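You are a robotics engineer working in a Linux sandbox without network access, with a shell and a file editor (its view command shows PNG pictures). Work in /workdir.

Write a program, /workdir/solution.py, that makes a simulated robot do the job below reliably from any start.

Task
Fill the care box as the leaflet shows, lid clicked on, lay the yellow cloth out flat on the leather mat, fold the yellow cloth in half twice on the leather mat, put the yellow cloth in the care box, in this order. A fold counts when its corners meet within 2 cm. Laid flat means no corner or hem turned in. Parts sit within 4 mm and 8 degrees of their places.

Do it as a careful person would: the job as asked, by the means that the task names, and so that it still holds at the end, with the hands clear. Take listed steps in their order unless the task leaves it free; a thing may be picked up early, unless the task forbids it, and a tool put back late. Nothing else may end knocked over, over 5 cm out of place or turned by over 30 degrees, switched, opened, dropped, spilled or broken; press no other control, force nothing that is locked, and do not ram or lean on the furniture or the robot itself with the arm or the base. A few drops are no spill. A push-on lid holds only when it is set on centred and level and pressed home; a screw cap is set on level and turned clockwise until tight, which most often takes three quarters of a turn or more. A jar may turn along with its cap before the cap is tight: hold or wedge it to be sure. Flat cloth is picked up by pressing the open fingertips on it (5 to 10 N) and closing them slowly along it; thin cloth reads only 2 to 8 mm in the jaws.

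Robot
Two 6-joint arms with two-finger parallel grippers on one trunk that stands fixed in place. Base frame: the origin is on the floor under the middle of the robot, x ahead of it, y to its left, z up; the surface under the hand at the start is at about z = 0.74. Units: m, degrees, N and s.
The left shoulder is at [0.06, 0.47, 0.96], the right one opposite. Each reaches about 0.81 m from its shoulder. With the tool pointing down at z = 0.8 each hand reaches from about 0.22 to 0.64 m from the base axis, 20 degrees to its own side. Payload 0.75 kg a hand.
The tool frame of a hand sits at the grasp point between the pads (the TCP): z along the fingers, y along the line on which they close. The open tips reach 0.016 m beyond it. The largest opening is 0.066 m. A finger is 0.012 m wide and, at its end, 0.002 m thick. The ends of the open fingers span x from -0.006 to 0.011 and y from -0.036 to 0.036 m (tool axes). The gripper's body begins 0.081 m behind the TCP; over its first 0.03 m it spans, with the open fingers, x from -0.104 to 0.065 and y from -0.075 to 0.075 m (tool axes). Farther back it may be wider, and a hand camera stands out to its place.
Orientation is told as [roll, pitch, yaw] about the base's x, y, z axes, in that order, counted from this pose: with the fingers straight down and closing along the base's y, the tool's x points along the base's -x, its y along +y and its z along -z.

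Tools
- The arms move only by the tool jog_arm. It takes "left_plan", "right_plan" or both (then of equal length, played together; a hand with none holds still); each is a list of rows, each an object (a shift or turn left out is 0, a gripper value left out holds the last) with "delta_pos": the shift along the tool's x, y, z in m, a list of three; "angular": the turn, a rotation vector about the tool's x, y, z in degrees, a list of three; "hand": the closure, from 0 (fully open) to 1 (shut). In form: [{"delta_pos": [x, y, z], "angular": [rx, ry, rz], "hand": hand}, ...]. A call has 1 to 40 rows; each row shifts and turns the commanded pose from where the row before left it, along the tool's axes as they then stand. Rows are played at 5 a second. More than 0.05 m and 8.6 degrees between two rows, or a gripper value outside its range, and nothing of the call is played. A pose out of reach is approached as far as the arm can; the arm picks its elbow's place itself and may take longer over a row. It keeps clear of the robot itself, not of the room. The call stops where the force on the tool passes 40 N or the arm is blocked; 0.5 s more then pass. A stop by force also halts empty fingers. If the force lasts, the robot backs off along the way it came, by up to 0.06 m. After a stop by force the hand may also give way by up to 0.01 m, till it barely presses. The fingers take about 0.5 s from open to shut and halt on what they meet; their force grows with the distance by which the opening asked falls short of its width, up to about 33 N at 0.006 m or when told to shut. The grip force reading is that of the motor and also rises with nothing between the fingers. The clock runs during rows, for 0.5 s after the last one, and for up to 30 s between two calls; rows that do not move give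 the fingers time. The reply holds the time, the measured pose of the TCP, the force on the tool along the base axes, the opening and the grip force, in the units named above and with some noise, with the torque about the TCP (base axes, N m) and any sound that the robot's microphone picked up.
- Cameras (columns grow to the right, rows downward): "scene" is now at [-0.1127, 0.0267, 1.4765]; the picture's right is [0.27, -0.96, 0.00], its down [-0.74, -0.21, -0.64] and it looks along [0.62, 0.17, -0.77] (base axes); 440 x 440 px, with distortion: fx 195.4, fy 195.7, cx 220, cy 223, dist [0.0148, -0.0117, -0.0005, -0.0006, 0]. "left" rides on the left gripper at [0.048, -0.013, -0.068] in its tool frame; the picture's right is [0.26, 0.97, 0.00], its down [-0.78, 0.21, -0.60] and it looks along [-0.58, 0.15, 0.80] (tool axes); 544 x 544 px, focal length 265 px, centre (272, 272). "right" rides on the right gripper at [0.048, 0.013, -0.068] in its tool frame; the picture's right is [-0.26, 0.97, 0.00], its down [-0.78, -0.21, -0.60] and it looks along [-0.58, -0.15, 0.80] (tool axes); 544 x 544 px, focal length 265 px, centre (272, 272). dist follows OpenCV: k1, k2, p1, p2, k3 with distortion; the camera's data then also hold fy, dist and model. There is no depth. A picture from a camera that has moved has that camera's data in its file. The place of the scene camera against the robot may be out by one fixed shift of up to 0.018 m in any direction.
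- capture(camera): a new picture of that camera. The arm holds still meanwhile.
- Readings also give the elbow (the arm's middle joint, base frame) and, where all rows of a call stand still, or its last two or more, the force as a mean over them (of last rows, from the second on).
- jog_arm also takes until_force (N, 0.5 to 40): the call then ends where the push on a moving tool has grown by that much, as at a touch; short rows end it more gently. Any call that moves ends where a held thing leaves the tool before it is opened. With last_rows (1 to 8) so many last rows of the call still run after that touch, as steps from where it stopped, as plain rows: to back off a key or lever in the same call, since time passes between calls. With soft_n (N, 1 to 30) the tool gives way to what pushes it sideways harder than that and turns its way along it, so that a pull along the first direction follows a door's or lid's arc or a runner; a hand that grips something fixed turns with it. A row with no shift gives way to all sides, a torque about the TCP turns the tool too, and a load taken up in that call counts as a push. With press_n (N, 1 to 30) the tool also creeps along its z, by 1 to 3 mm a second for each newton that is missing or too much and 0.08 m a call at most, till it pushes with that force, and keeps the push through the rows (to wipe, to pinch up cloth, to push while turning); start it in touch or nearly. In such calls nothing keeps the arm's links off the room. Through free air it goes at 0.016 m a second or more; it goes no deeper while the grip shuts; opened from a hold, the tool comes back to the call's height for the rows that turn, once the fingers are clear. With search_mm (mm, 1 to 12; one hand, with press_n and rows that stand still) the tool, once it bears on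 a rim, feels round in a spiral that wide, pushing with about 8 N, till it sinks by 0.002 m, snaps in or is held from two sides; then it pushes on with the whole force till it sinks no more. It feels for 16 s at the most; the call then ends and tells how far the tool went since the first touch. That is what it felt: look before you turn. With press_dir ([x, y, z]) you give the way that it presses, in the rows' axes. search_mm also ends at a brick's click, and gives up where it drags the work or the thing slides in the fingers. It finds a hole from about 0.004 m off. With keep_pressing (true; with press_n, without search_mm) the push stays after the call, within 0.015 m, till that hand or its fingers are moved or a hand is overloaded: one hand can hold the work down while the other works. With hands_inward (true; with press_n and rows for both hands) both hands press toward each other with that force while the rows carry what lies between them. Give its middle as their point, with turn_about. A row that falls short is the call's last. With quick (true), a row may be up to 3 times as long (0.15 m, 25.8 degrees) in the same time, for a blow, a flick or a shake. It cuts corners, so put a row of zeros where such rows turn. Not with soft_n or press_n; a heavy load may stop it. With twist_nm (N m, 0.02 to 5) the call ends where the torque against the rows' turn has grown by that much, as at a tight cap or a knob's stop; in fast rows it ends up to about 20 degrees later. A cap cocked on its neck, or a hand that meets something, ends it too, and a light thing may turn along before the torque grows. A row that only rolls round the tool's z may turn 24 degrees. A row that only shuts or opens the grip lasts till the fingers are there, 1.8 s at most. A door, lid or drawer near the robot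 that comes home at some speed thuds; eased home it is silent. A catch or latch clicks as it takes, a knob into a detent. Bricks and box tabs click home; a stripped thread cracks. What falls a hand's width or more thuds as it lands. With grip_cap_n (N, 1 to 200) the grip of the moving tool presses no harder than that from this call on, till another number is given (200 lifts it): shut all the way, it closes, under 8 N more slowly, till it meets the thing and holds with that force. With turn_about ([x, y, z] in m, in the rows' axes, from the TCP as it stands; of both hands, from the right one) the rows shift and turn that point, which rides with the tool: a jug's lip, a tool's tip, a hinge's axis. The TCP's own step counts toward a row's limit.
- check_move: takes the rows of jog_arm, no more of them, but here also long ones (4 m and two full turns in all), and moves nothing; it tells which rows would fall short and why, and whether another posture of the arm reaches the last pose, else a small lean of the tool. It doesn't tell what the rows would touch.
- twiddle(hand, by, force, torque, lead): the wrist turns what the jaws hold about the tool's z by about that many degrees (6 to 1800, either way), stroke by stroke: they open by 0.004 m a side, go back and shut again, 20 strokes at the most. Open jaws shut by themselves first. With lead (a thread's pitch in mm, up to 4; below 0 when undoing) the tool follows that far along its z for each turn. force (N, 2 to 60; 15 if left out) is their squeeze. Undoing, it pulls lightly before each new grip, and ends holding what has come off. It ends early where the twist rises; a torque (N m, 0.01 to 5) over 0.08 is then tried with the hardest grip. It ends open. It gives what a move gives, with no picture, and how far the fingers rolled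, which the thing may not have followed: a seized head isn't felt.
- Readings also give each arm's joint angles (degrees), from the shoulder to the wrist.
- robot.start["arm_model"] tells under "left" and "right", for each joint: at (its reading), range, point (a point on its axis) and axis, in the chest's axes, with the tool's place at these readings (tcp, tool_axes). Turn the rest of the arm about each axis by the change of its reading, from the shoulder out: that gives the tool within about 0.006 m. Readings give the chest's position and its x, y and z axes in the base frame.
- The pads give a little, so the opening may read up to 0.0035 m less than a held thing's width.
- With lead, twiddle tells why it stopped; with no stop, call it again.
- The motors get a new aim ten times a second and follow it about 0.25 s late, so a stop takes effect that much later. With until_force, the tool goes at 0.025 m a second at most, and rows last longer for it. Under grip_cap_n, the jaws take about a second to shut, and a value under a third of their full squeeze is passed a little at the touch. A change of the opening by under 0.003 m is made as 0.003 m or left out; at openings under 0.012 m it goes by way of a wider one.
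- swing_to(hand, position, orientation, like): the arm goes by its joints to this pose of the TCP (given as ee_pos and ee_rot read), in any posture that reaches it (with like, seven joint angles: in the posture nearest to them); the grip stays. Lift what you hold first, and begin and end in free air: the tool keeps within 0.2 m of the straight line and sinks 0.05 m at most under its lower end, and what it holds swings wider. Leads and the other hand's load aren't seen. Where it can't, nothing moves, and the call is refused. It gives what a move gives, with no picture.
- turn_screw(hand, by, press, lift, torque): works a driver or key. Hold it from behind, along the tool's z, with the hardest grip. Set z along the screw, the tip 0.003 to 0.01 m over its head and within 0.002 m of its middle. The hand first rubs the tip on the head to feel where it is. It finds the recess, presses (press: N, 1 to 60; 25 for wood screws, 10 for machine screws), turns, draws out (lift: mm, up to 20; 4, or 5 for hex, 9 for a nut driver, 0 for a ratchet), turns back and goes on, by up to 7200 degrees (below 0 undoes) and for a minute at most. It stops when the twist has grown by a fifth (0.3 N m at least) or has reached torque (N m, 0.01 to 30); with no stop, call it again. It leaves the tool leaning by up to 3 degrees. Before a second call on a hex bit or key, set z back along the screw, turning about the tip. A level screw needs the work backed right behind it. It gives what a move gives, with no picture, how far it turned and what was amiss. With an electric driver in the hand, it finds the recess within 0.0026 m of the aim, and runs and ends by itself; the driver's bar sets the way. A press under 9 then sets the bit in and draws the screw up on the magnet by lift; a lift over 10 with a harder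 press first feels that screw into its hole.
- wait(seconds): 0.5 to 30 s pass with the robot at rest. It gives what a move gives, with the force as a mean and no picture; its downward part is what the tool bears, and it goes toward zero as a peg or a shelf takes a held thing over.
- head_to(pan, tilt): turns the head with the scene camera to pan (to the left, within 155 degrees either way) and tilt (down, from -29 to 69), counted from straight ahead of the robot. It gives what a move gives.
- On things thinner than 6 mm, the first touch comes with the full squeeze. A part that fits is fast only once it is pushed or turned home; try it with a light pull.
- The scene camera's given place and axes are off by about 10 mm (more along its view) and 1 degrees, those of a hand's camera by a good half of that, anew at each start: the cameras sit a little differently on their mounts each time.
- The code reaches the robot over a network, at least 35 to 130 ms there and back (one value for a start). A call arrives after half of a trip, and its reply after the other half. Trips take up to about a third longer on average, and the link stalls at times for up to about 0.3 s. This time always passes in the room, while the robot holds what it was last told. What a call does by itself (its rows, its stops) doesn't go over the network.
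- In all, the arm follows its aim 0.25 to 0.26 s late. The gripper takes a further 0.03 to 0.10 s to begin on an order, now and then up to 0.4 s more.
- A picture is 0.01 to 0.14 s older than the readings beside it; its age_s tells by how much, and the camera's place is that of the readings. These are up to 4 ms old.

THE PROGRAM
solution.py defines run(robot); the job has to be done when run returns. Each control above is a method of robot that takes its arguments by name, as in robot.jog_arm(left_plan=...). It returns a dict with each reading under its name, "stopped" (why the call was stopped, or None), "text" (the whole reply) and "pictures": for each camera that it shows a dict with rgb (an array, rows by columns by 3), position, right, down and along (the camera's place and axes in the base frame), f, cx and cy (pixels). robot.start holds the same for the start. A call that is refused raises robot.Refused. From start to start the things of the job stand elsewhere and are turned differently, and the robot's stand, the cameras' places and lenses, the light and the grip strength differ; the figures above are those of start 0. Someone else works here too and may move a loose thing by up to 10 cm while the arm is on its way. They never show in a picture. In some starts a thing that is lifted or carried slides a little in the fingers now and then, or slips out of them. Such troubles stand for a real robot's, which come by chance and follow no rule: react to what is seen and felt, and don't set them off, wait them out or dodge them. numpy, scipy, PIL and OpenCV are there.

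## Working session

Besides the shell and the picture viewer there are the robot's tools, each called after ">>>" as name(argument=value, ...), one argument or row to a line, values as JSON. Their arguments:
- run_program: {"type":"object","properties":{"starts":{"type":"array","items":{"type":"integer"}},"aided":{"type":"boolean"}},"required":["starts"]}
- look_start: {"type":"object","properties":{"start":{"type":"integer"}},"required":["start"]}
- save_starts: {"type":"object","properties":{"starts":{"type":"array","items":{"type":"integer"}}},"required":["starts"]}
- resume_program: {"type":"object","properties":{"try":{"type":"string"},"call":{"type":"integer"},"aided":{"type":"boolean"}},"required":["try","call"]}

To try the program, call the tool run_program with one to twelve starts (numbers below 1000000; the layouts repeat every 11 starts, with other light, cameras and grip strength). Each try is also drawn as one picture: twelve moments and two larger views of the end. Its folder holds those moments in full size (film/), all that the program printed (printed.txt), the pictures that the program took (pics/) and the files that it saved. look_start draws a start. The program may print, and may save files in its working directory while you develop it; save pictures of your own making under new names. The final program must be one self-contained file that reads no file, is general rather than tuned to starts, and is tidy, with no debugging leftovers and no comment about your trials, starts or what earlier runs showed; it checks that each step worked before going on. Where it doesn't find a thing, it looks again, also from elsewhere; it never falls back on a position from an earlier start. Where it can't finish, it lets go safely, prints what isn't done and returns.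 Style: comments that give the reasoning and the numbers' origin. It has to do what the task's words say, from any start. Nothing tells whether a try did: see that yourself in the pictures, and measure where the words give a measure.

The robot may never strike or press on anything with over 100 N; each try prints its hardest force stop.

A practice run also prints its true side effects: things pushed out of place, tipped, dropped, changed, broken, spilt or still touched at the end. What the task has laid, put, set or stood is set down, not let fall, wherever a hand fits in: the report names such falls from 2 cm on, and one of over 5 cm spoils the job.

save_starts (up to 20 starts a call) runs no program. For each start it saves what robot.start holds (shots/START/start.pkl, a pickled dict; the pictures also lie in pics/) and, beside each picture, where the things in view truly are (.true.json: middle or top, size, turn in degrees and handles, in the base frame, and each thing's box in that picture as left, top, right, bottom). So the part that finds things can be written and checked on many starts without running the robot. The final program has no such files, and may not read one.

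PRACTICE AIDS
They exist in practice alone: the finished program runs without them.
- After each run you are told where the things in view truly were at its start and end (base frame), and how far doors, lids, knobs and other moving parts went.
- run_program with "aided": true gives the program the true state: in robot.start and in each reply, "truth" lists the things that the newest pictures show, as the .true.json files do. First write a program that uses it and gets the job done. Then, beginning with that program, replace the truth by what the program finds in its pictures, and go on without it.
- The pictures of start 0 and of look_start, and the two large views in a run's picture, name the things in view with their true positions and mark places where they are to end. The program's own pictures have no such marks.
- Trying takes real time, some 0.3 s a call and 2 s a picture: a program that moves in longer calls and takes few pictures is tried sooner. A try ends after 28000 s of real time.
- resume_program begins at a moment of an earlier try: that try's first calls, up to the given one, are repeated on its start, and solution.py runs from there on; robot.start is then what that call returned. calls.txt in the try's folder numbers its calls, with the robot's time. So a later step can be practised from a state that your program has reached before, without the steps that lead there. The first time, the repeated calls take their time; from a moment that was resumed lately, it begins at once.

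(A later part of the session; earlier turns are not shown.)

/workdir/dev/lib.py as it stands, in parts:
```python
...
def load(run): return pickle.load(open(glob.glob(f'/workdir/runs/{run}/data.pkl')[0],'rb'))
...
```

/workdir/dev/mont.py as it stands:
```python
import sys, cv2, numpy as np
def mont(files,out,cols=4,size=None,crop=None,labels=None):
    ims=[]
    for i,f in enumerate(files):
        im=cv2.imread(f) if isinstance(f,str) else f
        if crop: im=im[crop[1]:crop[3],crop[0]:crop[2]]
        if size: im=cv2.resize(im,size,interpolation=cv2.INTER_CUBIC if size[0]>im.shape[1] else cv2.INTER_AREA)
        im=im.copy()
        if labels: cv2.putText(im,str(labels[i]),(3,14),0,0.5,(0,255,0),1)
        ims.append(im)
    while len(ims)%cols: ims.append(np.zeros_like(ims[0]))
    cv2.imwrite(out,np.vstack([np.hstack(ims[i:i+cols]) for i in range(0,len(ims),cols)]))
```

```bash
cd /workdir; cat dev/ex.py dev/lib.py solution.py
```

```text
"""dev harness: Body+Eyes with logging, and state kept for resume_program"""
import sys; sys.path.insert(0,'/workdir/dev')
from lib import *
import lib,os,re
START=int(re.search(r'start(\d+)',os.getcwd()).group(1)) if 'start' in os.getcwd() else -1
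class Rec:
    def __init__(s,robot): s.r=robot; s.start=robot.start; s.Refused=robot.Refused; s.pics=[]; s.state=robot.start; s.truth=None; s.tag=''; s.n=0; s.last={}
    def capture(s,camera):
        r=s.r.capture(camera=camera); s.n+=1; pic=r['pictures'][camera]; pic['cam']=camera; pic['tag']=s.tag; pic['n']=s.n
        pic['state']={k:v for k,v in s.state.items() if k not in('pictures','truth','text')}
        pic['truth']=s.truth=r.get('truth'); s.pics.append(pic); return r
    def __getattr__(s,k):
        f=getattr(s.r,k)
        def g(**a):
            s.n+=1; s.state=f(**a)
            if s.state.get('stopped') and 'until_force' not in a: print('STOP',s.n,s.state['stopped'])
            return s.state
        return g
def calstate(e): return dict(off={h:e.body.arms[h].offsets for h in HANDS},cams={n:(c.error,c.grey,getattr(c,'mount',None)) for n,c in e.cameras.items()},mat=e.mat,box=e.box)
def restore(c,arms,cams):
    for h in HANDS: arms[h].offsets=c['off'][h]
    for n,(a,b,m) in c['cams'].items(): cams[n].error=a; cams[n].grey=b; cams[n].mount=m
class LBody(Body):
    def play(s,plans,**o):
        before={h:s.reading(h) for h in plans}; cmd={h:s.command[h] for h in plans}
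        r=Body.play(s,plans,**o)
        s.__dict__.setdefault('log',[]).extend(dict(h=h,n=s.robot.n,cmd=cmd[h],before=before[h],read=s.reading(h),o=o,stop=r,rows=len(plans[h])) for h in plans)
        return r
    def settle(s,*hands,**k):
        n=s.robot.n; m0=[s.aim[h][0]-s.pose(h)[0] for h in hands]; Body.settle(s,*hands,**k)
        s.__dict__.setdefault('slog',[]).extend((h,s.robot.n-n,m,s.aim[h][0]-s.pose(h)[0],k) for h,m in zip(hands,m0))
class X:
    def __init__(s,robot,survey=False):
        s0=pickle.load(open('/workdir/shots/0/start.pkl','rb'))
        if len(robot.start.get('pictures',{}))<3:
            st=dict(robot.start)
            if 'left_ee_pos' not in st: st=dict(robot.wait(seconds=0.5))
            st['arm_model']=s0['arm_model']; st['pictures']=s0['pictures']; robot.start=st
        s.r=Rec(robot); s.b=LBody(s.r); s.e=Eyes(s.b); f=f'/workdir/dev/cal/{START}.pkl'
        if os.path.exists(f) and not survey:
            c=pickle.load(open(f,'rb')); restore(c,s.b.arms,s.e.cameras); s.e.mat=c['mat']; s.e.box=c['box']
            for h in HANDS: s.b.resync(h)
            s.b.park() if robot.start['time']==0 else 0
            if robot.start['time']==0: s.b.state=s.r.head_to(pan=12,tilt=53)
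        else:
            s.e.survey(); pickle.dump(calstate(s.e),open(f,'wb')); print('survey',s.e.mat,s.e.box,s.b.state['time'],s.r.n)
    def cap(s,cam,tag=''):
        s.r.tag=tag; v=View(s.r.capture(camera=cam)['pictures'][cam],s.e.cameras[cam]); s.r.tag=''; return v
    def T(s,name): return T(s.r.truth,name)
    def cloth(s,tag=''):
        s.cap('scene',tag); c=s.T('yellow cloth'); C=np.array(c['own_corners'])
        print(s.r.n,tag,'cloth',(C*1000).round().astype(int).tolist(),c.get('lies_open'),c.get('top_z'),{k:v for k,v in c.items() if k not in('own_corners','lies_open','top_z','name','corners','box','centre')} or '')
        s.off=s.e.mat[:3]-np.array([0.455,0.195+0.05*(START%11==8),0.742]); return C+s.off[:C.shape[1]]
    def st(s,h,tag=''):
        S=s.b.state; print(s.r.n,tag,h,'t',S['time'],'tip',s.b.fingertips(h),'F',S[h+'_wrist_force'],'w',S[h+'_width'],S[h+'_finger_force'],{k:v for k,v in S.items() if not k.startswith(('left','right','chest','head','t','pic','stopped'))} or '')
    def save(s): pickle.dump({'pics':s.r.pics,'start':s.r.start,'cal':calstate(s.e),'log':s.b.__dict__.get('log'),'slog':s.b.__dict__.get('slog')},open('data.pkl','wb'))
    def P(s,h,tip,yaw,least=0,R=None,level=False):
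        tip=np.array(tip,float); R=s.b.arms[h].leaning(tip,yaw,level,least) if R is None else R; return tip-TIP*R[:,2],R
def main(go,**k):
    def run(robot):
        x=X(robot,**k)
        try: go(x)
        finally: x.save()
    return run
def pinch(x,h,p,yaw,w=0.036,zt=0.741,press=6,n=6,cap=False,R=None,least=0,roll=0,sweep=0,soft=None,tag=''):
    b=x.b; A=b.arms[h]; A.REACH=0.575; pos,R=x.P(h,at_height(p,zt),yaw,R=R,level=True,least=least); del A.REACH
    R=R@rot([np.radians(roll-sweep),0,0]); cx=0.004-0.0045*np.clip(R[2,0]/0.15,-1,1); pos=at_height(p,zt)-TIP*R[:,2]-cx*R[:,0]
    b.travel(h,pos+0.03*UP,R,opening=w); b.move(h,(pos+0.012*UP,R),step=0.02); b.settle(h,within=0.001,tries=3)
    b.move(h,(pos+0.001*UP,R),step=0.01)
    o=dict(press_n=press,press_dir=(R.T@-UP).tolist())
    if soft: o['soft_n']=soft
    b.play({h:[{}]*5},**o)
    a=b.pose(h)[1]; t0=b.fingertips(h)+cx*a[:,0]; F=b.state[h+'_wrist_force'][2]
    if cap: x.cap(h,'pressed')
    o.pop('soft_n',0); w0=b.width(h)
    rows=[{'hand':float(1-w0*(1-k/n)/MAX_OPEN)} for k in range(1,n+1)]
    if sweep:
        for r in rows[:n*2//3]: r['angular']=[2*sweep/(n*2//3),0,0]
        o['turn_about']=[0,0,TIP]
    b.play({h:rows},**o); a2=b.pose(h)[1]
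    print(x.r.n,tag,h[0],'tilt %.0f roll %.1f>%.1f'%(attitude_parts(R)[1],-np.degrees(a[2,1]),-np.degrees(a2[2,1])),(1000*(t0-at_height(p,zt))).round().astype(int),'F',F,'W',b.width(h))
    if cap: x.cap(h,'closed')
    return 0.0007<b.width(h)<0.015
def tipdir(x,view,c,z=0.742,r=0.03):
    """dev: direction in which the corner at c points, from the cloth mask"""
    a=np.arange(0,360,3.); P=at_height(c,z)+r*np.stack([heading(t) for t in a]); m=sample(view.mask('cloth'),view.project(P))
    v=(m[:,None]*np.stack([heading(t) for t in a])).sum(0); return bearing(-v),m.mean()*360
def pickyaw(x,h,p,d):
    out=x.b.arms[h].outward(p); return min((d+180,d),key=lambda y:abs(wrap(y-out))-(40 if y==d+180 else 0))
def release(x,hands,w=0.03,up=0.05):
    b=x.b; b.set_opening(hands,w,3)
    b.play({h:b.rows(h,b.line(h,b.aim[h],(b.aim[h][0]+up*UP,b.aim[h][1]),0.015)) for h in hands})

def getcorner(x,h,c,dist=0.22):
    v=x.e.look(h,at_height(c,0.742),dist); cs=seen_corners(v,Area.around(c,0.12,0.0007),0.742)
    k=min(cs,key=lambda k:norm((k.tip-at_height(c,0.742))[:2])); print('corner',k.tip,[round(bearing(a)) for a in k.hems],np.round(k.lengths,3)); return k
def hempinch(x,h,k,i,w=0.05,along=None,inn=0.012,**o):
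    p=k.tip+(along or w/2+0.009)*k.hems[i]+inn*k.hems[1-i]; yaw=bearing(k.hems[i])+90; out=x.b.arms[h].outward(p)
    yaw=out+wrap(yaw-out,180); return pinch(x,h,p,yaw,w=w,**o)
def two(x,xx,z,yc,d,yl=0,yr=0): return {'left':x.P('left',[xx,yc+d/2,z],yl),'right':x.P('right',[xx,yc-d/2,z],yr)}

def mk(C,i):
    """corner object from true corners"""
    t=at_height(C[i],0.743); return Corner(t,[unit(at_height(C[(i+d)%4]-C[i],0)) for d in(1,-1)],[.3,.3])
def top(x,tag,c=(0.41,0.19),dist=0.42):
    x.b.park('right'); x.r.tag=tag; v=x.e.look('left',at_height(c,0.74),dist,yaw=0,tilt=-8); x.r.tag=''; return v
import sys,pickle,time,glob
for f in sorted(glob.glob('/workdir/src/[a-y]_*.py')): exec(compile(open(f).read(),f,'exec'))
np.set_printoptions(precision=3,suppress=True,linewidth=200)
sys.path.insert(0,'/workdir/dev')
from mont import mont
def load(run): return pickle.load(open(glob.glob(f'/workdir/runs/{run}/data.pkl')[0],'rb'))
def T(truth,name): return [o for o in truth if o['name']==name][0]
def rd(st,h): return np.array(st[h+'_ee_pos']),Rotation.from_euler('xyz',st[h+'_ee_rot'],degrees=True).as_matrix()@FINGERS_DOWN
def setup(d):
    st=d['start']; arms={h:Arm(h,st) for h in HANDS}
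    cams={h:Camera(st['pictures'][h],arms[h],rd(st,h)) for h in HANDS}; cams['scene']=Camera(st['pictures']['scene'])
    return arms,cams
def draw(view,pts=(),scale=2,cols=((0,255,0),(0,0,255),(255,0,0),(255,255,0))):
    im=cv2.resize(np.clip(view.rgb[...,::-1],0,255).astype(np.uint8),None,fx=scale,fy=scale,interpolation=cv2.INTER_CUBIC)
    for P,c in zip(pts,cols):
        for p in np.reshape(P,(-1,2)):
            if np.all(abs(p)<2000): cv2.circle(im,tuple(np.round(((p+0.5)*scale-0.5)*16).astype(int)),int(12*scale**0.5),c,-1,cv2.LINE_AA,4)
    return im
def views(run):
    d=load(run); arms,cams=setup(d); c=d['cal']
    for h in HANDS: arms[h].offsets=c['off'][h]
    for n,(a,b,m) in c['cams'].items(): cams[n].error=a; cams[n].grey=b; cams[n].mount=m
    return d,(lambda i:View(d['pics'][i],cams[d['pics'][i]['cam']]))
import sys; sys.path.insert(0,'/workdir/dev')
from ex import *
def go(x):
    b,e=x.b,x.e; C=x.cloth('start')
    ok=[hempinch(x,'left',mk(C,3),1,w=0.05,press=7,zt=0.743),hempinch(x,'right',mk(C,2),0,w=0.05,press=7,zt=0.743)]
    if not all(ok): return
    p0={h:b.fingertips(h) for h in HANDS}; way=[]
    for t in np.linspace(0,1,11)[1:]:
        g={}
        for h,src,dst in(('left',3,0),('right',2,1)):
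            p1=p0[h]+at_height(C[dst]-C[src],0)+[-0.012,0,0.008]; p=p0[h]+(p1-p0[h])*(1-np.cos(np.pi*t))/2+0.09*np.sin(np.pi*t)*UP
            g[h]=x.P(h,p,0)
        way.append(g)
    b.move_both(*way[:5],step=0.02); x.cloth('mid'); b.move_both(*way[5:],step=0.02); b.settle(*HANDS,within=0.002); x.cloth('far'); x.cap('left'); x.cap('right')
    print([attitude_parts(b.pose(h)[1])[1] for h in HANDS])
    release(x,HANDS,0.05); top(x,'top'); b.park(); x.cloth('fold')
run=main(go)
```

```bash
cd /workdir; cat src/c_vision.py src/d_things.py
```

```text
# ----------------------------------------------------------------------------
# Pictures
# ----------------------------------------------------------------------------
def soft(x):
    """A smooth step from 0 to 1 around x = 0."""
    return 0.5 + 0.5 * np.tanh(0.5 * x)


def sample(image, pixels):
    """Image values at an (n, m, 2) or (n, 2) array of pixel positions; 0 outside."""
    grid = np.clip(pixels, -9, 9999).astype(np.float32)
    if grid.ndim == 2:
        return cv2.remap(image, grid[None], None, cv2.INTER_LINEAR)[0]
    return cv2.remap(image, grid, None, cv2.INTER_LINEAR)


def picture_pose(picture):
    u, _, vt = np.linalg.svd(np.stack([picture["right"], picture["down"], picture["along"]], 1))
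    return np.array(picture["position"], float), u @ vt


class Camera:
    """What is learnt about one camera: its mounting error and its colour cast."""

    def __init__(self, picture, arm=None, tool=None):
        self.arm = arm
        self.error = np.zeros(6)            # turn (rad) and shift; in tool axes for a hand camera
        self.grey = None                    # the bare table's two colour ratios and brightness
        if arm:
            pos, axes = picture_pose(picture)
            self.mount = tool[1].T @ (pos - tool[0]), tool[1].T @ axes

    def in_tool(self):
        return self.mount[0] + self.error[3:], rot(self.error[:3]) @ self.mount[1]


class View:
    """One picture, with its geometry and with soft masks of what its pixels show."""

    def __init__(self, picture, camera):
        self.camera, self.picture = camera, picture
        self.rgb = picture["rgb"].astype(np.float32)
        self.told = picture_pose(picture)
        if camera.arm:                      # the tool's read pose at the moment of the picture
            axes = self.told[1] @ camera.mount[1].T
            self.told = self.told[0] - axes @ camera.mount[0], axes
        smooth = cv2.GaussianBlur(self.rgb, (0, 0), 0.8)
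        logs = np.log(smooth + 4)
        # Colour is judged by log(R/G) and log(G/B), which shade hardly changes.
        self.raw = logs[..., 0] - logs[..., 1], logs[..., 1] - logs[..., 2], smooth.mean(2)
        self.locate()
        self.masks = {}

    def locate(self):
        """Places the camera by the calibration as it now stands."""
        camera = self.camera
        if camera.arm:
            self.tool = camera.arm.true_pose(*self.told)
            pos, axes = camera.in_tool()
            self.pos, self.axes = self.tool[0] + self.tool[1] @ pos, self.tool[1] @ axes
        else:
            self.pos, self.axes = self.told[0] + camera.error[3:], rot(camera.error[:3]) @ self.told[1]

    def pixels(self, local):
        """Pixel positions of points given in the camera's axes."""
        p = self.picture
        depth = np.maximum(local[..., 2], 1e-3)
        x, y = local[..., 0] / depth, local[..., 1] / depth
        if p.get("dist") is not None:
            k1, k2, p1, p2, k3 = p["dist"]
            r2 = np.minimum(x * x + y * y, 3.0)
            gain = 1 + r2 * (k1 + r2 * (k2 + r2 * k3))
            x, y = (x * gain + 2 * p1 * x * y + p2 * (r2 + 2 * x * x),
                    y * gain + 2 * p2 * x * y + p1 * (r2 + 2 * y * y))
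        # The given centre counts from the picture's corner, arrays from a pixel's middle.
        return np.stack([p["f"] * x + p["cx"] - 0.5, p.get("fy", p["f"]) * y + p["cy"] - 0.5], -1)

    def project(self, points):
        return self.pixels((points - self.pos) @ self.axes)

    def inside(self, pixels, margin=3):
        height, width = self.rgb.shape[:2]
        return ((pixels >= margin) & (pixels < np.array([width, height]) - margin)).all(-1)

    def flatten(self, image, area, z):
        """The image as seen from straight above, for things at height z."""
        return sample(image, self.project(area.points(z)))

    def mask(self, name):
        """0 to 1 for each pixel.  The colours are measured against the bare table:

                      log(R/G)  log(G/B)
            mat         0.33      0.18
            box         0.18      0.35
            cloth       0.22      0.9 and more (0.5 where it shines)
            brush       0.6       0.4
        """
        if name not in self.masks:
            red, yellow = self.raw[0] - self.camera.grey[0], self.raw[1] - self.camera.grey[1]
            light = self.raw[2] / self.camera.grey[2]
            rust = red - 0.5 * yellow
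            lit = soft((light - 0.27) / 0.025)
            self.masks[name] = np.float32({
                "dark": lambda: 1 - soft((light - 0.33) / 0.025),
                "light": lambda: np.log(light + 0.05),
                "grey": lambda: soft((0.09 - abs(red)) / 0.02) * soft((0.13 - abs(yellow)) / 0.03)
                * soft((light - 0.42) / 0.03),
                "mat": lambda: lit * soft((rust - 0.12) / 0.025) * soft((red - 0.15) / 0.03),
                "wood": lambda: lit * soft((yellow - 0.19) / 0.03) * soft((0.75 - yellow) / 0.05)
                * soft((0.12 - rust) / 0.025),
                "cloth": lambda: soft((light - 0.17) / 0.02) * soft((yellow - red - 0.26) / 0.06),
                "brush": lambda: lit * soft((red - 0.46) / 0.03) * soft((rust - 0.2) / 0.03),
            }[name]())
        return self.masks[name]

    def across(self, points, tangents, outward):
        """Pixel positions of edge points, the edge's normals there, and which are in view."""
        at = self.project(points)
        along = self.project(points + 0.0005 * tangents) - at
        normals = along[:, ::-1] * [1, -1] / (np.linalg.norm(along, axis=1)[:, None] + 1e-9)
        normals *= np.sign(((self.project(points + 0.0005 * outward) - at) * normals).sum(1))[:, None]
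        return at, normals, self.inside(at) & ((points - self.pos) @ self.axes[:, 2] > 0.02)

    def edge_search(self, at, normals, reach, inner, outer, image=None, sign=0):
        """Looks along each normal for the sharpest step from mask `inner` to mask `outer`.

        The step is one of colour, or with `sign` a rise (1) or fall (-1) of `image`.
        Returns where it is, and its strength (0 for none).
        """
        steps = np.arange(-reach - 4, reach + 4.01, 0.5)
        line = at[:, None] + steps[None, :, None] * normals[:, None]
        k = np.arange(8, len(steps) - 8)
        a, b = sample(inner, line), sample(outer, line)
        fits = (a[:, k - 4] + a[:, k - 7]) * (b[:, k + 4] + b[:, k + 7]) / 4
        values = sample(self.rgb if image is None else image, line)
        rise = values[:, k + 1] - values[:, k - 1]
        rise = sign * rise if sign else np.linalg.norm(rise, axis=2)
        score = np.where(fits > 0.4, fits * rise, 0)
        best, rows = score.argmax(1), np.arange(len(at))
        strength = np.where((best > 0) & (best < len(k) - 1), np.maximum(score[rows, best], 0), 0)
        best = np.clip(best, 1, len(k) - 2)
        before, peak, after = (rise[rows, best + d] for d in (-1, 0, 1))
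        between = np.clip(0.5 * (before - after) / np.minimum(before - 2 * peak + after, -1e-6), -1, 1)
        return at + (steps[k][best] + 0.5 * between)[:, None] * normals, strength


class Area:
    """A rectangle of the table as a pixel grid: rows run along x, columns along y."""

    def __init__(self, low, high, cell):
        self.low, self.cell = np.array(low[:2], float), cell
        self.shape = tuple(int(round((high[i] - low[i]) / cell)) + 1 for i in (0, 1))

    @classmethod
    def around(cls, point, radius, cell):
        return cls(np.subtract(point[:2], radius), np.add(point[:2], radius), cell)

    def points(self, z):
        rows, cols = np.indices(self.shape)
        return np.stack([self.low[0] + rows * self.cell, self.low[1] + cols * self.cell, 0.0 * rows + z], -1)

    def place(self, row, col):
        return self.low + self.cell * np.stack([row, col], -1)

    def look_up(self, image, points):
        return sample(image, ((np.asarray(points)[..., :2] - self.low) / self.cell)[..., ::-1])

    def best_match(self, image, template, radius, yaws):
        """Score, place and yaw at which template(x, y) agrees best with the image."""
        half = int(np.ceil(radius / self.cell))
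        x, y = (np.indices((2 * half + 1,) * 2) - half) * self.cell
        best = (-np.inf, None, None)
        for yaw in yaws:
            c, s = heading(yaw)[:2]
            kernel = template(c * x + s * y, c * y - s * x).astype(np.float32)
            score = cv2.filter2D(image, -1, kernel, borderType=cv2.BORDER_CONSTANT)
            row, col = np.unravel_index(score.argmax(), score.shape)
            if score[row, col] > best[0]:
                best = (float(score[row, col]), self.place(row, col), yaw)
        return best


def block_template(length, width, margin):
    """Scores 1 for a filled rectangle with an empty margin."""
    def template(x, y):
        beyond = np.maximum(abs(x) - length / 2, abs(y) - width / 2)
        filled, rim = beyond <= 0, (beyond > 0.2 * margin) & (beyond <= margin)
        return filled / filled.sum() - 0.7 * rim / rim.sum()
    return template


def rectangle(centre, size, z, spacing):
    """Points on a rectangle's sides, with their outward normals."""
    points, normals = [], []
    for normal in np.array([[1, 0], [-1, 0], [0, 1], [0, -1]]):
        side = abs(normal[::-1])
        half = side @ size / 2 - 0.004
        for s in np.linspace(-half, half, int(2 * half / spacing) + 2):
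            points.append([*(np.add(centre, normal * size / 2) + s * side), z])
            normals.append([*normal, 0])
    return np.array(points), np.array(normals, float)


def circle(centre, radius, z, count):
    angles = np.linspace(0, 2 * np.pi, count, endpoint=False)
    normals = np.stack([np.cos(angles), np.sin(angles), 0 * angles], 1)
    return at_height(centre, z) + radius * normals, normals


def solve(values, prior, spread, terms, scale, rounds=4):
    """Robust Gauss-Newton fit.  Each term is (indices of the values it uses, residual function)."""
    values = np.array(values, float)
    for _ in range(rounds):
        matrix, pull = np.diag(1 / spread ** 2), (prior - values) / spread ** 2
        for used, residual in terms:
            now, slopes = residual(values), []
            for i in used:
                nudged = values.copy()
                nudged[i] += 1e-4 * spread[i]
                slopes.append((residual(nudged) - now) / (1e-4 * spread[i]))
            slopes = np.array(slopes)
            weighted = slopes / (1 + (now / scale) ** 2)
            matrix[np.ix_(used, used)] += weighted @ slopes.T
            pull[used] -= weighted @ now
        values += np.linalg.solve(matrix, pull)
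    return values


# ----------------------------------------------------------------------------
# The things of the job.  Sizes were measured in close pictures.
# ----------------------------------------------------------------------------
TABLE_Z = 0.74                                 # as told; refined by the survey
MAT_SIZE, MAT_THICK = np.array([0.39, 0.365]), 0.002
BOX_SIZE, BOX_HEIGHT, BOX_FLOOR = np.array([0.216, 0.29]), 0.022, 0.004
POCKET, POCKET_RADIUS = np.array([-0.0657, 0.105]), 0.0268       # in the box's own axes
SLOT, SLOT_SIZE = np.array([0.0435, 0.105]), np.array([0.1076, 0.0256])
TRAY, TRAY_SIZE = np.array([0.0, -0.037]), np.array([0.204, 0.204])

MAT_EDGES = rectangle((0, 0), MAT_SIZE, 0.0, 0.012)
BOX_EDGES = rectangle((0, 0), BOX_SIZE, 0.0, 0.01)
RECESS_EDGES = [np.concatenate(part) for part in zip(
    circle(POCKET, POCKET_RADIUS, 0.0, 32), rectangle(SLOT, SLOT_SIZE, 0.0, 0.008),
    rectangle(TRAY, TRAY_SIZE, 0.0, 0.014))]


def frame(values):
    """Place and axes from x, y, z, yaw and, if given, a small lean about x and y."""
    lean = rot(np.radians([values[4], values[5], 0])) if len(values) > 4 else np.eye(3)
    return np.array(values[:3]), lean @ about_z(values[3])


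def placed(values, points):
    pos, axes = frame(values)
    points = np.asarray(points, float)
    if points.shape[-1] == 2:
        points = np.concatenate([points, 0 * points[..., :1]], -1)
    return pos + points @ axes.T


class Edges:
    """Edge points of a thing, in its own axes, and where a picture shows them."""

    def __init__(self, *parts):
        self.points, self.pixels, self.normals = (np.concatenate(p) for p in zip(*parts))

    def misses(self, view, values):
        return ((view.project(placed(values, self.points)) - self.pixels) * self.normals).sum(1)


def trace(view, values, edges, reach, inner, outer, keep=None, least=1e-6, **step):
    """Finds level edges of a thing near where `values` puts them."""
    points, outward = placed(values, edges[0]), edges[1] @ frame(values)[1].T
    at, normals, seen = view.across(points, np.cross(UP, outward), outward)
    pixels, strength = view.edge_search(at, normals, reach, inner, outer, **step)
    seen &= strength > least
    if keep:                                    # by the side of the edge that the camera is on
        seen &= keep * ((view.pos - points) * outward).sum(1) > 0.002
    return edges[0][seen], pixels[seen], normals[seen]


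def mat_edges(view, mat, reach):
    return Edges(trace(view, mat, MAT_EDGES, reach, view.mask("mat"), view.mask("grey")))


def box_edges(view, box, reach):
    """The box's far edges stand against the table; all others are bright top against shade."""
    wood, light = view.mask("wood"), view.mask("light")
    parts = [trace(view, box, BOX_EDGES, reach, wood, view.mask("grey") + view.mask("mat"), keep=-1)]
    if reach <= 8:
        shade = dict(image=light, least=0.03)
        parts += [trace(view, box, BOX_EDGES, min(reach, 4), wood, wood, keep=1, sign=-1, **shade),
                  trace(view, box, RECESS_EDGES, reach, 1 - view.mask("grey"), wood, sign=1, **shade)]
    return Edges(*parts)


def finger_outline(opening):
    """Three straight edges of each finger as its camera sees them, in tool axes.

    Returns points, tangents, and directions out of the finger.  Fitted to
    pictures of both hands with many camera mountings.
    """
    points, tangents, outward = [], [], []
    for side in (1, -1):
        near, far = np.array([0.0088, opening / 2, TIP]), np.array([-0.0008, opening / 2, TIP])
        for start, way, spots, out in (
                (near, far - near, np.linspace(0.2, 0.8, 6), [0, -1, 1]),
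                (far, [-0.361, 0.1, -1], np.linspace(0.003, 0.028, 10), [-1, -1, 0]),
                (near + [0, 0.0028, 0], [0.21, 0.403, -1], np.linspace(0.003, 0.02, 10), [1, 1, 1])):
            for s in spots:
                points.append((start + s * np.array(way)) * [1, side, 1])
                tangents.append(unit(way) * [1, side, 1])
                outward.append(unit(out) * [1, side, 1])
    return np.array(points), np.array(tangents), np.array(outward)
```

```bash
cd /workdir; cat src/e_survey.py src/f_eyes.py src/g_cloth_vision.py; cat dev/pv.py dev/ov.py
```

```text
# ----------------------------------------------------------------------------
# Calibration
# ----------------------------------------------------------------------------
TABLE_AREA = Area((0.22, -0.5), (0.72, 0.66), 0.004)


def learn_grey(views):
    """The bare table is the largest and the most colourless of what lies in the area."""
    rows = []
    for view in views:
        values = view.flatten(np.dstack(view.raw), TABLE_AREA, TABLE_Z).reshape(-1, 3)
        rows.append(values[values[:, 2] > 0])
    values = np.concatenate(rows)
    values = values[values[:, 2] > 0.55 * np.percentile(values[:, 2], 90)]
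    tint = values[:, 0] + values[:, 1]
    views[0].camera.grey = np.median(values[tint < np.percentile(tint, 10) + 0.12], 0)


def rough_box(view):
    """The box by its outline; of its two ends, the one with the recesses has more shade."""
    area, z = TABLE_AREA, TABLE_Z + BOX_HEIGHT
    wood = view.flatten(view.mask("wood"), area, z - 0.005)
    score, place, yaw = area.best_match(wood, block_template(*BOX_SIZE, 0.025), 0.22, np.arange(0, 180, 3))
    if score < 0.5:
        return None
    light, contrast = view.mask("light"), []
    for turn in (0, 180):
        points = placed([*place, z, yaw + turn], np.stack(np.meshgrid(
            np.linspace(-0.09, 0.09, 30), np.linspace(0.07, 0.13, 12)), -1))
        contrast.append(np.ptp(np.percentile(sample(light, view.project(points)), [4, 70])))
    return np.array([*place, z, yaw + 180 * np.argmax(contrast), 0, 0])


def rough_mat(view):
    area = TABLE_AREA
    seen = view.flatten(view.mask("mat") - view.mask("grey"), area, TABLE_Z)
    score, place, yaw = area.best_match(seen, block_template(*MAT_SIZE, 0.03), 0.3, np.arange(-30, 31, 2))
    return np.array([*place, TABLE_Z + MAT_THICK, yaw]) if score > 0.5 else None


def finger_pixels(camera, view, error, points):
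    pos, axes = camera.mount
    return view.pixels((points - pos - error[3:]) @ (rot(error[:3]) @ axes))


def finger_edges(views):
    """Finds the open fingers' outline: they are all that stays dark in every picture of a hand."""
    camera = views[0].camera
    view = View(dict(views[0].picture, rgb=np.max([v.rgb for v in views], 0)), camera)
    points, tangents, outward = finger_outline(MAX_OPEN)
    dark = np.float32(soft((0.5 - view.raw[2] / camera.grey[2]) / 0.03))
    blurred = cv2.GaussianBlur(dark, (0, 0), 3)

    def fit(error):
        return (sample(blurred, finger_pixels(camera, view, error, points - 0.002 * outward))
                - sample(blurred, finger_pixels(camera, view, error, points + 0.002 * outward))).sum()

    def misses(error):
        return ((finger_pixels(camera, view, error, edges.points) - edges.pixels) * edges.normals).sum(1)

    steps = np.arange(-0.018, 0.0181, 0.002)
    camera.error = max((np.array([0, 0, 0, x, y, z]) for x in steps for y in steps for z in steps[::2]), key=fit)
    for reach in (10, 6, 3):
        view.locate()
        pos, axes = view.tool
        at, normals, seen = view.across(pos + points @ axes.T, tangents @ axes.T, outward @ axes.T)
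        pixels, strength = view.edge_search(at, normals, reach, dark, 1 - dark)
        seen &= strength > 0
        edges = Edges((points[seen], pixels[seen], normals[seen]))
        camera.error = solve(camera.error, np.zeros(6), np.repeat([0.03, 0.02], 3), [(range(6), misses)], 0.2 * reach)
    return misses


def calibrate(cameras, views, mat, box):
    """Fits joint offsets and camera mountings to the edges of the mat, the box and the fingers.

    Returns the mat, the box, and the share of each camera's edge points that fit within a pixel.
    """
    slots = {"left": range(0, 15), "right": range(15, 30), "scene": range(30, 36)}
    on_mat, on_box = range(36, 40), range(40, 46)
    # How far each value may be off, by the robot's description; a pixel's miss weighs 1.
    hand_spread = [2.0] * 6 + [0.0015, 0.0007, 0.0007] + [0.01] * 3 + [0.006] * 3
    spread = 3 * np.array(2 * hand_spread + [0.02] * 3 + [0.015] * 3
                          + [0.05, 0.05, 0.0005, 5] + [0.05, 0.05, 0.003, 10, 1, 1])
    prior = np.r_[np.zeros(36), mat, box]
    values, finger_terms = prior.copy(), []
    for hand in HANDS:
        at, misses = slots[hand][-6:], finger_edges(views[hand])
        values[at] = cameras[hand].error
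        finger_terms.append((at, lambda values, at=at, misses=misses: 3 * misses(values[at])))

    def apply(values, name):
        cameras[name].error = values[slots[name][-6:]]
        if cameras[name].arm:
            cameras[name].arm.offsets = values[slots[name][:9]]

    def picture_term(name, view, reach):
        apply(values, name)
        view.locate()
        of_mat, of_box = mat_edges(view, values[on_mat], reach), box_edges(view, values[on_box], reach)

        def residual(values):
            apply(values, name)
            view.locate()
            return np.r_[of_mat.misses(view, values[on_mat]), of_box.misses(view, values[on_box])]
        return [*slots[name], *on_mat, *on_box], residual

    for reach in (40, 25, 14, 8, 5, 3):
        terms = {name: [picture_term(name, view, min(reach, 8) if name == "scene" else reach)
                        for view in views[name]] for name in cameras}
        values = solve(values, prior, spread, sum(terms.values(), finger_terms), 0.2 * reach, rounds=3)
    share = {name: np.mean(abs(np.concatenate([f(values) for _, f in terms[name]])) < 1) for name in cameras}
    return values[on_mat], values[on_box], share
class Eyes:
    """Takes pictures and finds the things of the job in them."""

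    def __init__(self, body):
        self.body = body
        pictures = body.robot.start["pictures"]
        self.cameras = {h: Camera(pictures[h], body.arms[h], body.reading(h)) for h in HANDS}
        self.cameras["scene"] = Camera(pictures["scene"])
        self.mat = self.box = None

    def shoot(self, name):
        if name in HANDS:                       # the hand creeps on a little after a move
            self.body.play({name: [{}] * 2})
        return View(self.body.robot.capture(camera=name)["pictures"][name], self.cameras[name])

    def overview(self):
        self.body.park()
        return self.shoot("scene")

    def viewpoint(self, hand, target, distance, yaw, tilt=0.0, floor=0.1):
        """A pose from which the hand camera sees `target` above the fingers, or None."""
        arm = self.body.arms[hand]
        sight = unit([-0.27, -0.07 * arm.sign, 0.96])        # towards the picture's upper middle
        for tilt in np.arange(tilt, 56, 3.0):
            axes = attitude(yaw, tilt, arm.outward(target))
            pos = target - axes @ (distance * sight + self.cameras[hand].in_tool()[0])
            pos[2] = max(pos[2], TABLE_Z + floor)
            if arm.reaches(pos, axes) and pos[0] < 0.6:      # the leaflets stand beyond x = 0.72
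                return pos, axes
        return None

    def look(self, hand, target, distance, yaw=None, **limits):
        yaw = self.body.arms[hand].outward(target) if yaw is None else yaw
        pose = self.viewpoint(hand, np.asarray(target, float), distance, yaw, **limits)
        if pose is None:
            return None
        self.body.travel(hand, *pose)
        return self.shoot(hand)

    def survey(self):
        """Calibrates both arms and all cameras on the mat and the box."""
        body = self.body
        body.park()
        body.set_opening(HANDS, MAX_OPEN)
        for pan, tilt in ((12, 53), (16, 50), (8, 56), (20, 55)):
            body.state = body.robot.head_to(pan=pan, tilt=tilt)
            scene = self.shoot("scene")
            learn_grey([scene])
            mat, box = rough_mat(scene), rough_box(scene)
            if mat is None or box is None:
                continue
            views = {"scene": [scene]}
            for hand, target in (("left", (mat[:3] + box[:3]) / 2), ("right", mat[:3] - [0, 0.08, 0])):
                out = body.arms[hand].outward(target)
                # Each joint has to take well-spread angles for its offset to show.
                found = [self.look(hand, target, distance, out + turn, tilt=lean) for turn, lean, distance in (
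                    (-140, 25, 0.3), (-85, -12, 0.22), (-45, 30, 0.3), (0, -12, 0.3), (10, 30, 0.24),
                    (60, 0, 0.2), (95, 30, 0.32), (140, 0, 0.24))]
                views[hand] = [view for view in found if view]
                learn_grey(views[hand])
                body.park()
            again = self.shoot("scene")
            moved = [now is None or norm(now[:2] - then[:2]) > 0.01 or abs(wrap(now[3] - then[3])) > 4
                     for now, then in ((rough_mat(again), mat), (rough_box(again), box))]
            if any(moved):
                continue
            self.mat, self.box, share = calibrate(self.cameras, views, mat, box)
            for hand in HANDS:
                body.resync(hand)
            if min(share.values()) > 0.7:
                return
        raise Trouble("the mat and the box were not found")

    def fit_box(self, views, box, reaches=(20, 8, 4, 3), spread=(0.05, 0.05, 0.001, 10, 0.5, 0.5)):
        """The box that agrees best with the views, or None if too little of it agrees."""
        prior = np.array([*box[:2], self.mat[2] + BOX_HEIGHT - 0.0015, *box[3:]])
        for reach in reaches:
            found = [(view, box_edges(view, box, reach)) for view in views]

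            def misses(values):
                return np.concatenate([edges.misses(view, values) for view, edges in found])
            box = solve(box, prior, 3 * np.array(spread), [(range(6), misses)], 0.2 * reach)
        fits = abs(misses(box)) < 1.2
        return box if fits.sum() > 60 and fits.mean() > 0.6 else None

    def find_box(self):
        """Finds the box in the scene picture and measures it with the left hand's camera."""
        for turn in (0, -60, 60):
            box = rough_box(self.overview())
            if box is not None:
                view = self.look("left", box[:3], 0.3, self.body.arms["left"].outward(box) + turn)
                box = self.fit_box([view], box) if view else None
            if box is not None:
                self.box = box
                return box
        raise Trouble("the box was not found")


# ----------------------------------------------------------------------------
# Seeing the cloth
# ----------------------------------------------------------------------------
CLOTH_SIDE = 0.30


class Corner:
    """A corner of the cloth: its tip and the directions of its two hems, anticlockwise."""

    def __init__(self, tip, hems, lengths):
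        self.tip, self.hems, self.lengths = tip, hems, lengths
        self.inward = unit(hems[0] + hems[1])


def outlines(view, area, z):
    """The cloth's outlines, a point to the millimetre, and where they are truly seen."""
    mask = view.flatten(view.mask("cloth"), area, z)
    hidden = view.flatten(view.mask("dark") * (1 - view.mask("cloth")) - 1, area, z) > -0.5
    hidden = cv2.dilate(cv2.morphologyEx(np.uint8(hidden), cv2.MORPH_OPEN, np.ones((7, 7))), np.ones((7, 7)))
    found = []
    for contour in cv2.findContours(np.uint8(mask > 0.5), cv2.RETR_EXTERNAL, cv2.CHAIN_APPROX_NONE)[0]:
        if cv2.contourArea(contour) * area.cell ** 2 > 0.03 ** 2:
            cols, rows = contour[::-1, 0].T
            points = ndimage.gaussian_filter1d(area.place(rows, cols), 1.0, axis=0, mode="wrap")
            run = np.r_[0, np.cumsum(np.linalg.norm(np.diff(points, axis=0), axis=1))]
            steps = np.arange(0, run[-1], 0.001)
            points = np.stack([np.interp(steps, run, points[:, i]) for i in (0, 1)], 1)
            if cv2.contourArea(np.float32(points), oriented=True) < 0:
                points = points[::-1]
            found.append((points, area.look_up(hidden, points) == 0))
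    return found


def cross(a, b):
    return a[..., 0] * b[..., 1] - a[..., 1] * b[..., 0]


def seen_corners(view, area, z):
    """Sharp, roughly square corners with straight sides in the cloth's outline."""
    corners = []
    for points, seen in outlines(view, area, z):
        ahead, behind = np.roll(points, -14, 0) - points, np.roll(points, 14, 0) - points
        angle = np.degrees(np.arctan2(cross(ahead, behind), (ahead * behind).sum(1))) % 360
        for i in np.flatnonzero((angle == ndimage.minimum_filter1d(angle, 21, mode="wrap")) & (angle < 125)):
            if not seen[np.arange(i - 16, i + 17) % len(points)].all():
                continue
            lines, lengths = [], []
            for way in (1, -1):
                side = points[(i + way * np.arange(3, 150)) % len(points)]
                middle = side[:20].mean(0)
                along = np.linalg.svd(side[:20] - middle)[2][0]
                along *= np.sign(along @ (middle - points[i]))
                astray = abs(cross(along, side - middle)) > 0.001 + 0.00012 * np.arange(len(side))
                lengths.append(0.003 + 0.001 * np.argmax(np.r_[astray, True]))
                lines.append((middle, along))
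            (p, a), (q, b) = lines
            if min(lengths) > 0.018 and 55 < np.degrees(np.arctan2(cross(a, b), a @ b)) < 120:
                tip = p + a * cross(q - p, b) / cross(a, b)
                if norm(tip - points[i]) < 0.004:
                    corners.append(Corner(at_height(tip, z), [at_height(a, 0), at_height(b, 0)], lengths))
    return corners


def crossing(rays):
    """The point nearest to some (origin, direction) rays, and its largest distance from them."""
    across = [np.eye(3) - np.outer(d, d) for _, d in rays]
    point = np.linalg.solve(sum(across) + 1e-9 * np.eye(3), sum(m @ o for m, (o, _) in zip(across, rays)))
    return point, max(norm(m @ (point - o)) for m, (o, _) in zip(across, rays))


import sys,pickle; sys.path.insert(0,'/workdir/dev')
from mont import *
import glob
def show(run,idx=None,cols=5,size=360,cam=None,out='/workdir/dev/m.png',crop=True):
    d=pickle.load(open(glob.glob(f'/workdir/runs/{run}*')[0]+'/data.pkl','rb')); P=list(enumerate(d['pics']))
    if idx is not None: P=[P[i] for i in idx if -len(P)<=i<len(P)]
    if cam: P=[(i,p) for i,p in P if p['cam'] in cam]
    ims=[]
    for i,p in P:
        im=p['rgb'][...,::-1]
        if p['cam']=='scene' and crop:
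            from ortho import proj,camof
            u,v=proj(np.array([0.42,0.1,0.85]),*camof(p),p).astype(int); w=int(p['f']*0.55); im=im[max(v-w,0):v+w,max(u-w,0):u+w]
        ims.append(im)
    mont(ims,out,cols=cols,size=(size,size),labels=[f"{i} {p['cam'][0]} {p['tag']}" for i,p in P])
if __name__=='__main__':
    a=sys.argv
    show(a[1],eval(a[2]) if len(a)>2 else None,int(a[3]) if len(a)>3 else 5,int(a[4]) if len(a)>4 else 320,a[5] if len(a)>5 else None)
from lib import *
def ov(run,I,lo=(0.24,-0.01),hi=(0.64,0.41),cell=0.0008,cols=4,z=0.745):
    d,V=views(run); A=Area(lo,hi,cell); ims=[]
    if isinstance(I,str): I=[i for i,p in enumerate(d['pics']) if p['tag'].startswith(I) and p['cam']!='scene']
    for i in I:
        v=V(i); im=np.clip(v.flatten(v.rgb,A,z),0,255).astype(np.uint8)[...,::-1].copy()
        tr=v.picture.get('truth') or []
        for o in tr:
            if o['name']=='yellow cloth':
                off=d['cal']['mat'][:2]-[0.455,0.195+0.05*(int(run.split('start')[1])%11==8)]
                for c,col in zip(o['own_corners'],((0,0,255),(255,0,0),(0,160,0),(255,0,255))):
                    r=((np.array(c[:2])+off-A.low)/A.cell).astype(int); cv2.circle(im,(r[1],r[0]),3,col,1)
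        ims.append(im[::-1,::-1])
    mont(ims,'/workdir/dev/m.png',min(cols,len(ims)),labels=[f"{i} {d['pics'][i]['tag']}" for i in I])
if __name__=='__main__':
    a=sys.argv; ov(a[1],eval(a[2]),**(eval('dict(%s)'%a[3]) if len(a)>3 else {}))
```

View /workdir/start0/pics/000_scene.png

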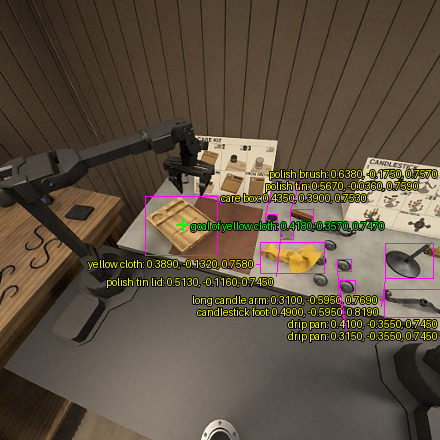

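```bash
cd /workdir; cat runs/024_start0/printed.txt; cat runs/021_start0/printed.txt; python3 dev/pv.py 024_start0 'range(12)' 4 400; ls runs/024_start0 runs/024_start0/film; python3 -c "
import json
d=json.load(open('shots/0/pics/000_scene.true.json')) if __import__('os').path.exists('shots/0/pics/000_scene.true.json') else None
print(d)
"; ls shots/0 shots/0/pics
```

```text
1 start cloth [[543, 348, 743], [559, 60, 743], [290, 30, 743], [257, 308, 746]] 0.91 0.757 
9  l tilt 0 roll 0.2>0.3 [2 0 1] F 12.8 W 0.0092
17  r tilt 7 roll -1.0>-1.4 [2 5 0] F 9.1 W 0.0077
19 mid cloth [[549, 347, 743], [555, 59, 743], [401, 83, 803], [393, 298, 816]] 0.52 0.846 
25 far cloth [[555, 347, 743], [557, 58, 743], [537, 108, 745], [532, 307, 744]] 0.41 0.782 
[np.float64(0.1076140431104668), np.float64(57.62641720832667)]
35 fold cloth [[556, 362, 743], [563, 72, 743], [534, 114, 751], [522, 324, 747]] 0.42 0.773 
2 touch cloth [[582, 285, 777], [584, 64, 763], [552, 103, 984], [546, 269, 990]] 0.13 1.022 
4 half cloth [[547, 282, 743], [577, 102, 751], [462, 98, 894], [460, 272, 893]] 0.32 0.927 
10 low cloth [[522, 335, 743], [553, 52, 743], [284, 94, 753], [284, 279, 757]] 0.76 0.789 
24 laid cloth [[543, 348, 743], [559, 60, 743], [290, 30, 743], [257, 308, 746]] 0.91 0.757 
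runs/024_start0:
calls.txt
data.pkl
film
film.png
pics
printed.txt
solution.py

runs/024_start0/film:
00_190s.png
01_190s.png
02_190s.png
03_190s.png
04_201s.png
05_228s.png
06_231s.png
07_237s.png
08_250s.png
09_250s.png
10_251s.png
11_251s.png
{'time_s': 0.0, 'things': [{'name': 'care box', 'centre': [0.435, 0.39, 0.753], 'size': [0.216, 0.29, 0.022], 'yaw': -28.0, 'tilt': 1, 'foot_top_z': [0.74, 0.766], 'box': [145, 196, 217, 255]}, {'name': 'polish tin', 'centre': [0.567, -0.036, 0.759], 'size': [0.052, 0.052, 0.038], 'yaw': -91.0, 'tilt': 0, 'foot_top_z': [0.74, 0.778], 'box': [265, 214, 277, 226]}, {'name': 'polish brush', 'centre': [0.638, -0.175, 0.757], 'size': [0.106, 0.024, 0.035], 'yaw': 77.0, 'tilt': 0, 'foot_top_z': [0.74, 0.775], 'box': [290, 209, 313, 223]}, {'name': 'polish tin lid', 'centre': [0.513, -0.116, 0.745], 'size': [0.057, 0.057, 0.011], 'yaw': -83.0, 'tilt': 0, 'foot_top_z': [0.74, 0.751], 'box': [280, 229, 293, 239]}, {'name': 'yellow cloth', 'centre': [0.389, -0.132, 0.758], 'corners': [[0.358, -0.022, 0.741], [0.422, -0.271, 0.763], [0.49, -0.228, 0.741], [0.369, -0.014, 0.765]], 'top_z': 0.792, 'own_corners': [[0.358, -0.022, 0.741], [0.364, -0.124, 0.741], [0.49, -0.228, 0.741], [0.319, -0.151, 0.741]], 'lies_open': 0.24, 'box': [260, 242, 324, 273]}, {'name': 'leather mat', 'top': [0.455, 0.195, 0.742], 'size': [0.36, 0.386], 'yaw': -90.0}, {'name': 'care box', 'top': [0.418, 0.357, 0.747], 'size': [0.2, 0.2], 'yaw': -28.0}, {'name': 'long candle arm', 'centre': [0.31, -0.595, 0.769], 'size': [0.26, 0.025, 0.057], 'yaw': -90.0, 'tilt': 0, 'foot_top_z': [0.74, 0.797], 'box': [384, 289, 454, 317]}, {'name': 'candlestick foot', 'centre': [0.49, -0.595, 0.819], 'size': [0.128, 0.128, 0.158], 'yaw': -90.0, 'tilt': 0, 'foot_top_z': [0.74, 0.897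], 'box': [385, 243, 433, 278]}, {'name': 'drip pan', 'centre': [0.41, -0.355, 0.745], 'size': [0.052, 0.052, 0.011], 'yaw': -90.0, 'tilt': 0, 'foot_top_z': [0.74, 0.751], 'box': [337, 259, 351, 271]}, {'name': 'drip pan', 'centre': [0.315, -0.355, 0.745], 'size': [0.052, 0.052, 0.011], 'yaw': -90.0, 'tilt': 0, 'foot_top_z': [0.74, 0.751], 'box': [338, 280, 355, 293]}]}
shots/0:
pics
start.pkl

shots/0/pics:
000_left.json
000_left.png
000_left.true.json
000_right.json
000_right.png
000_right.true.json
000_scene.json
000_scene.png
000_scene.true.json
```

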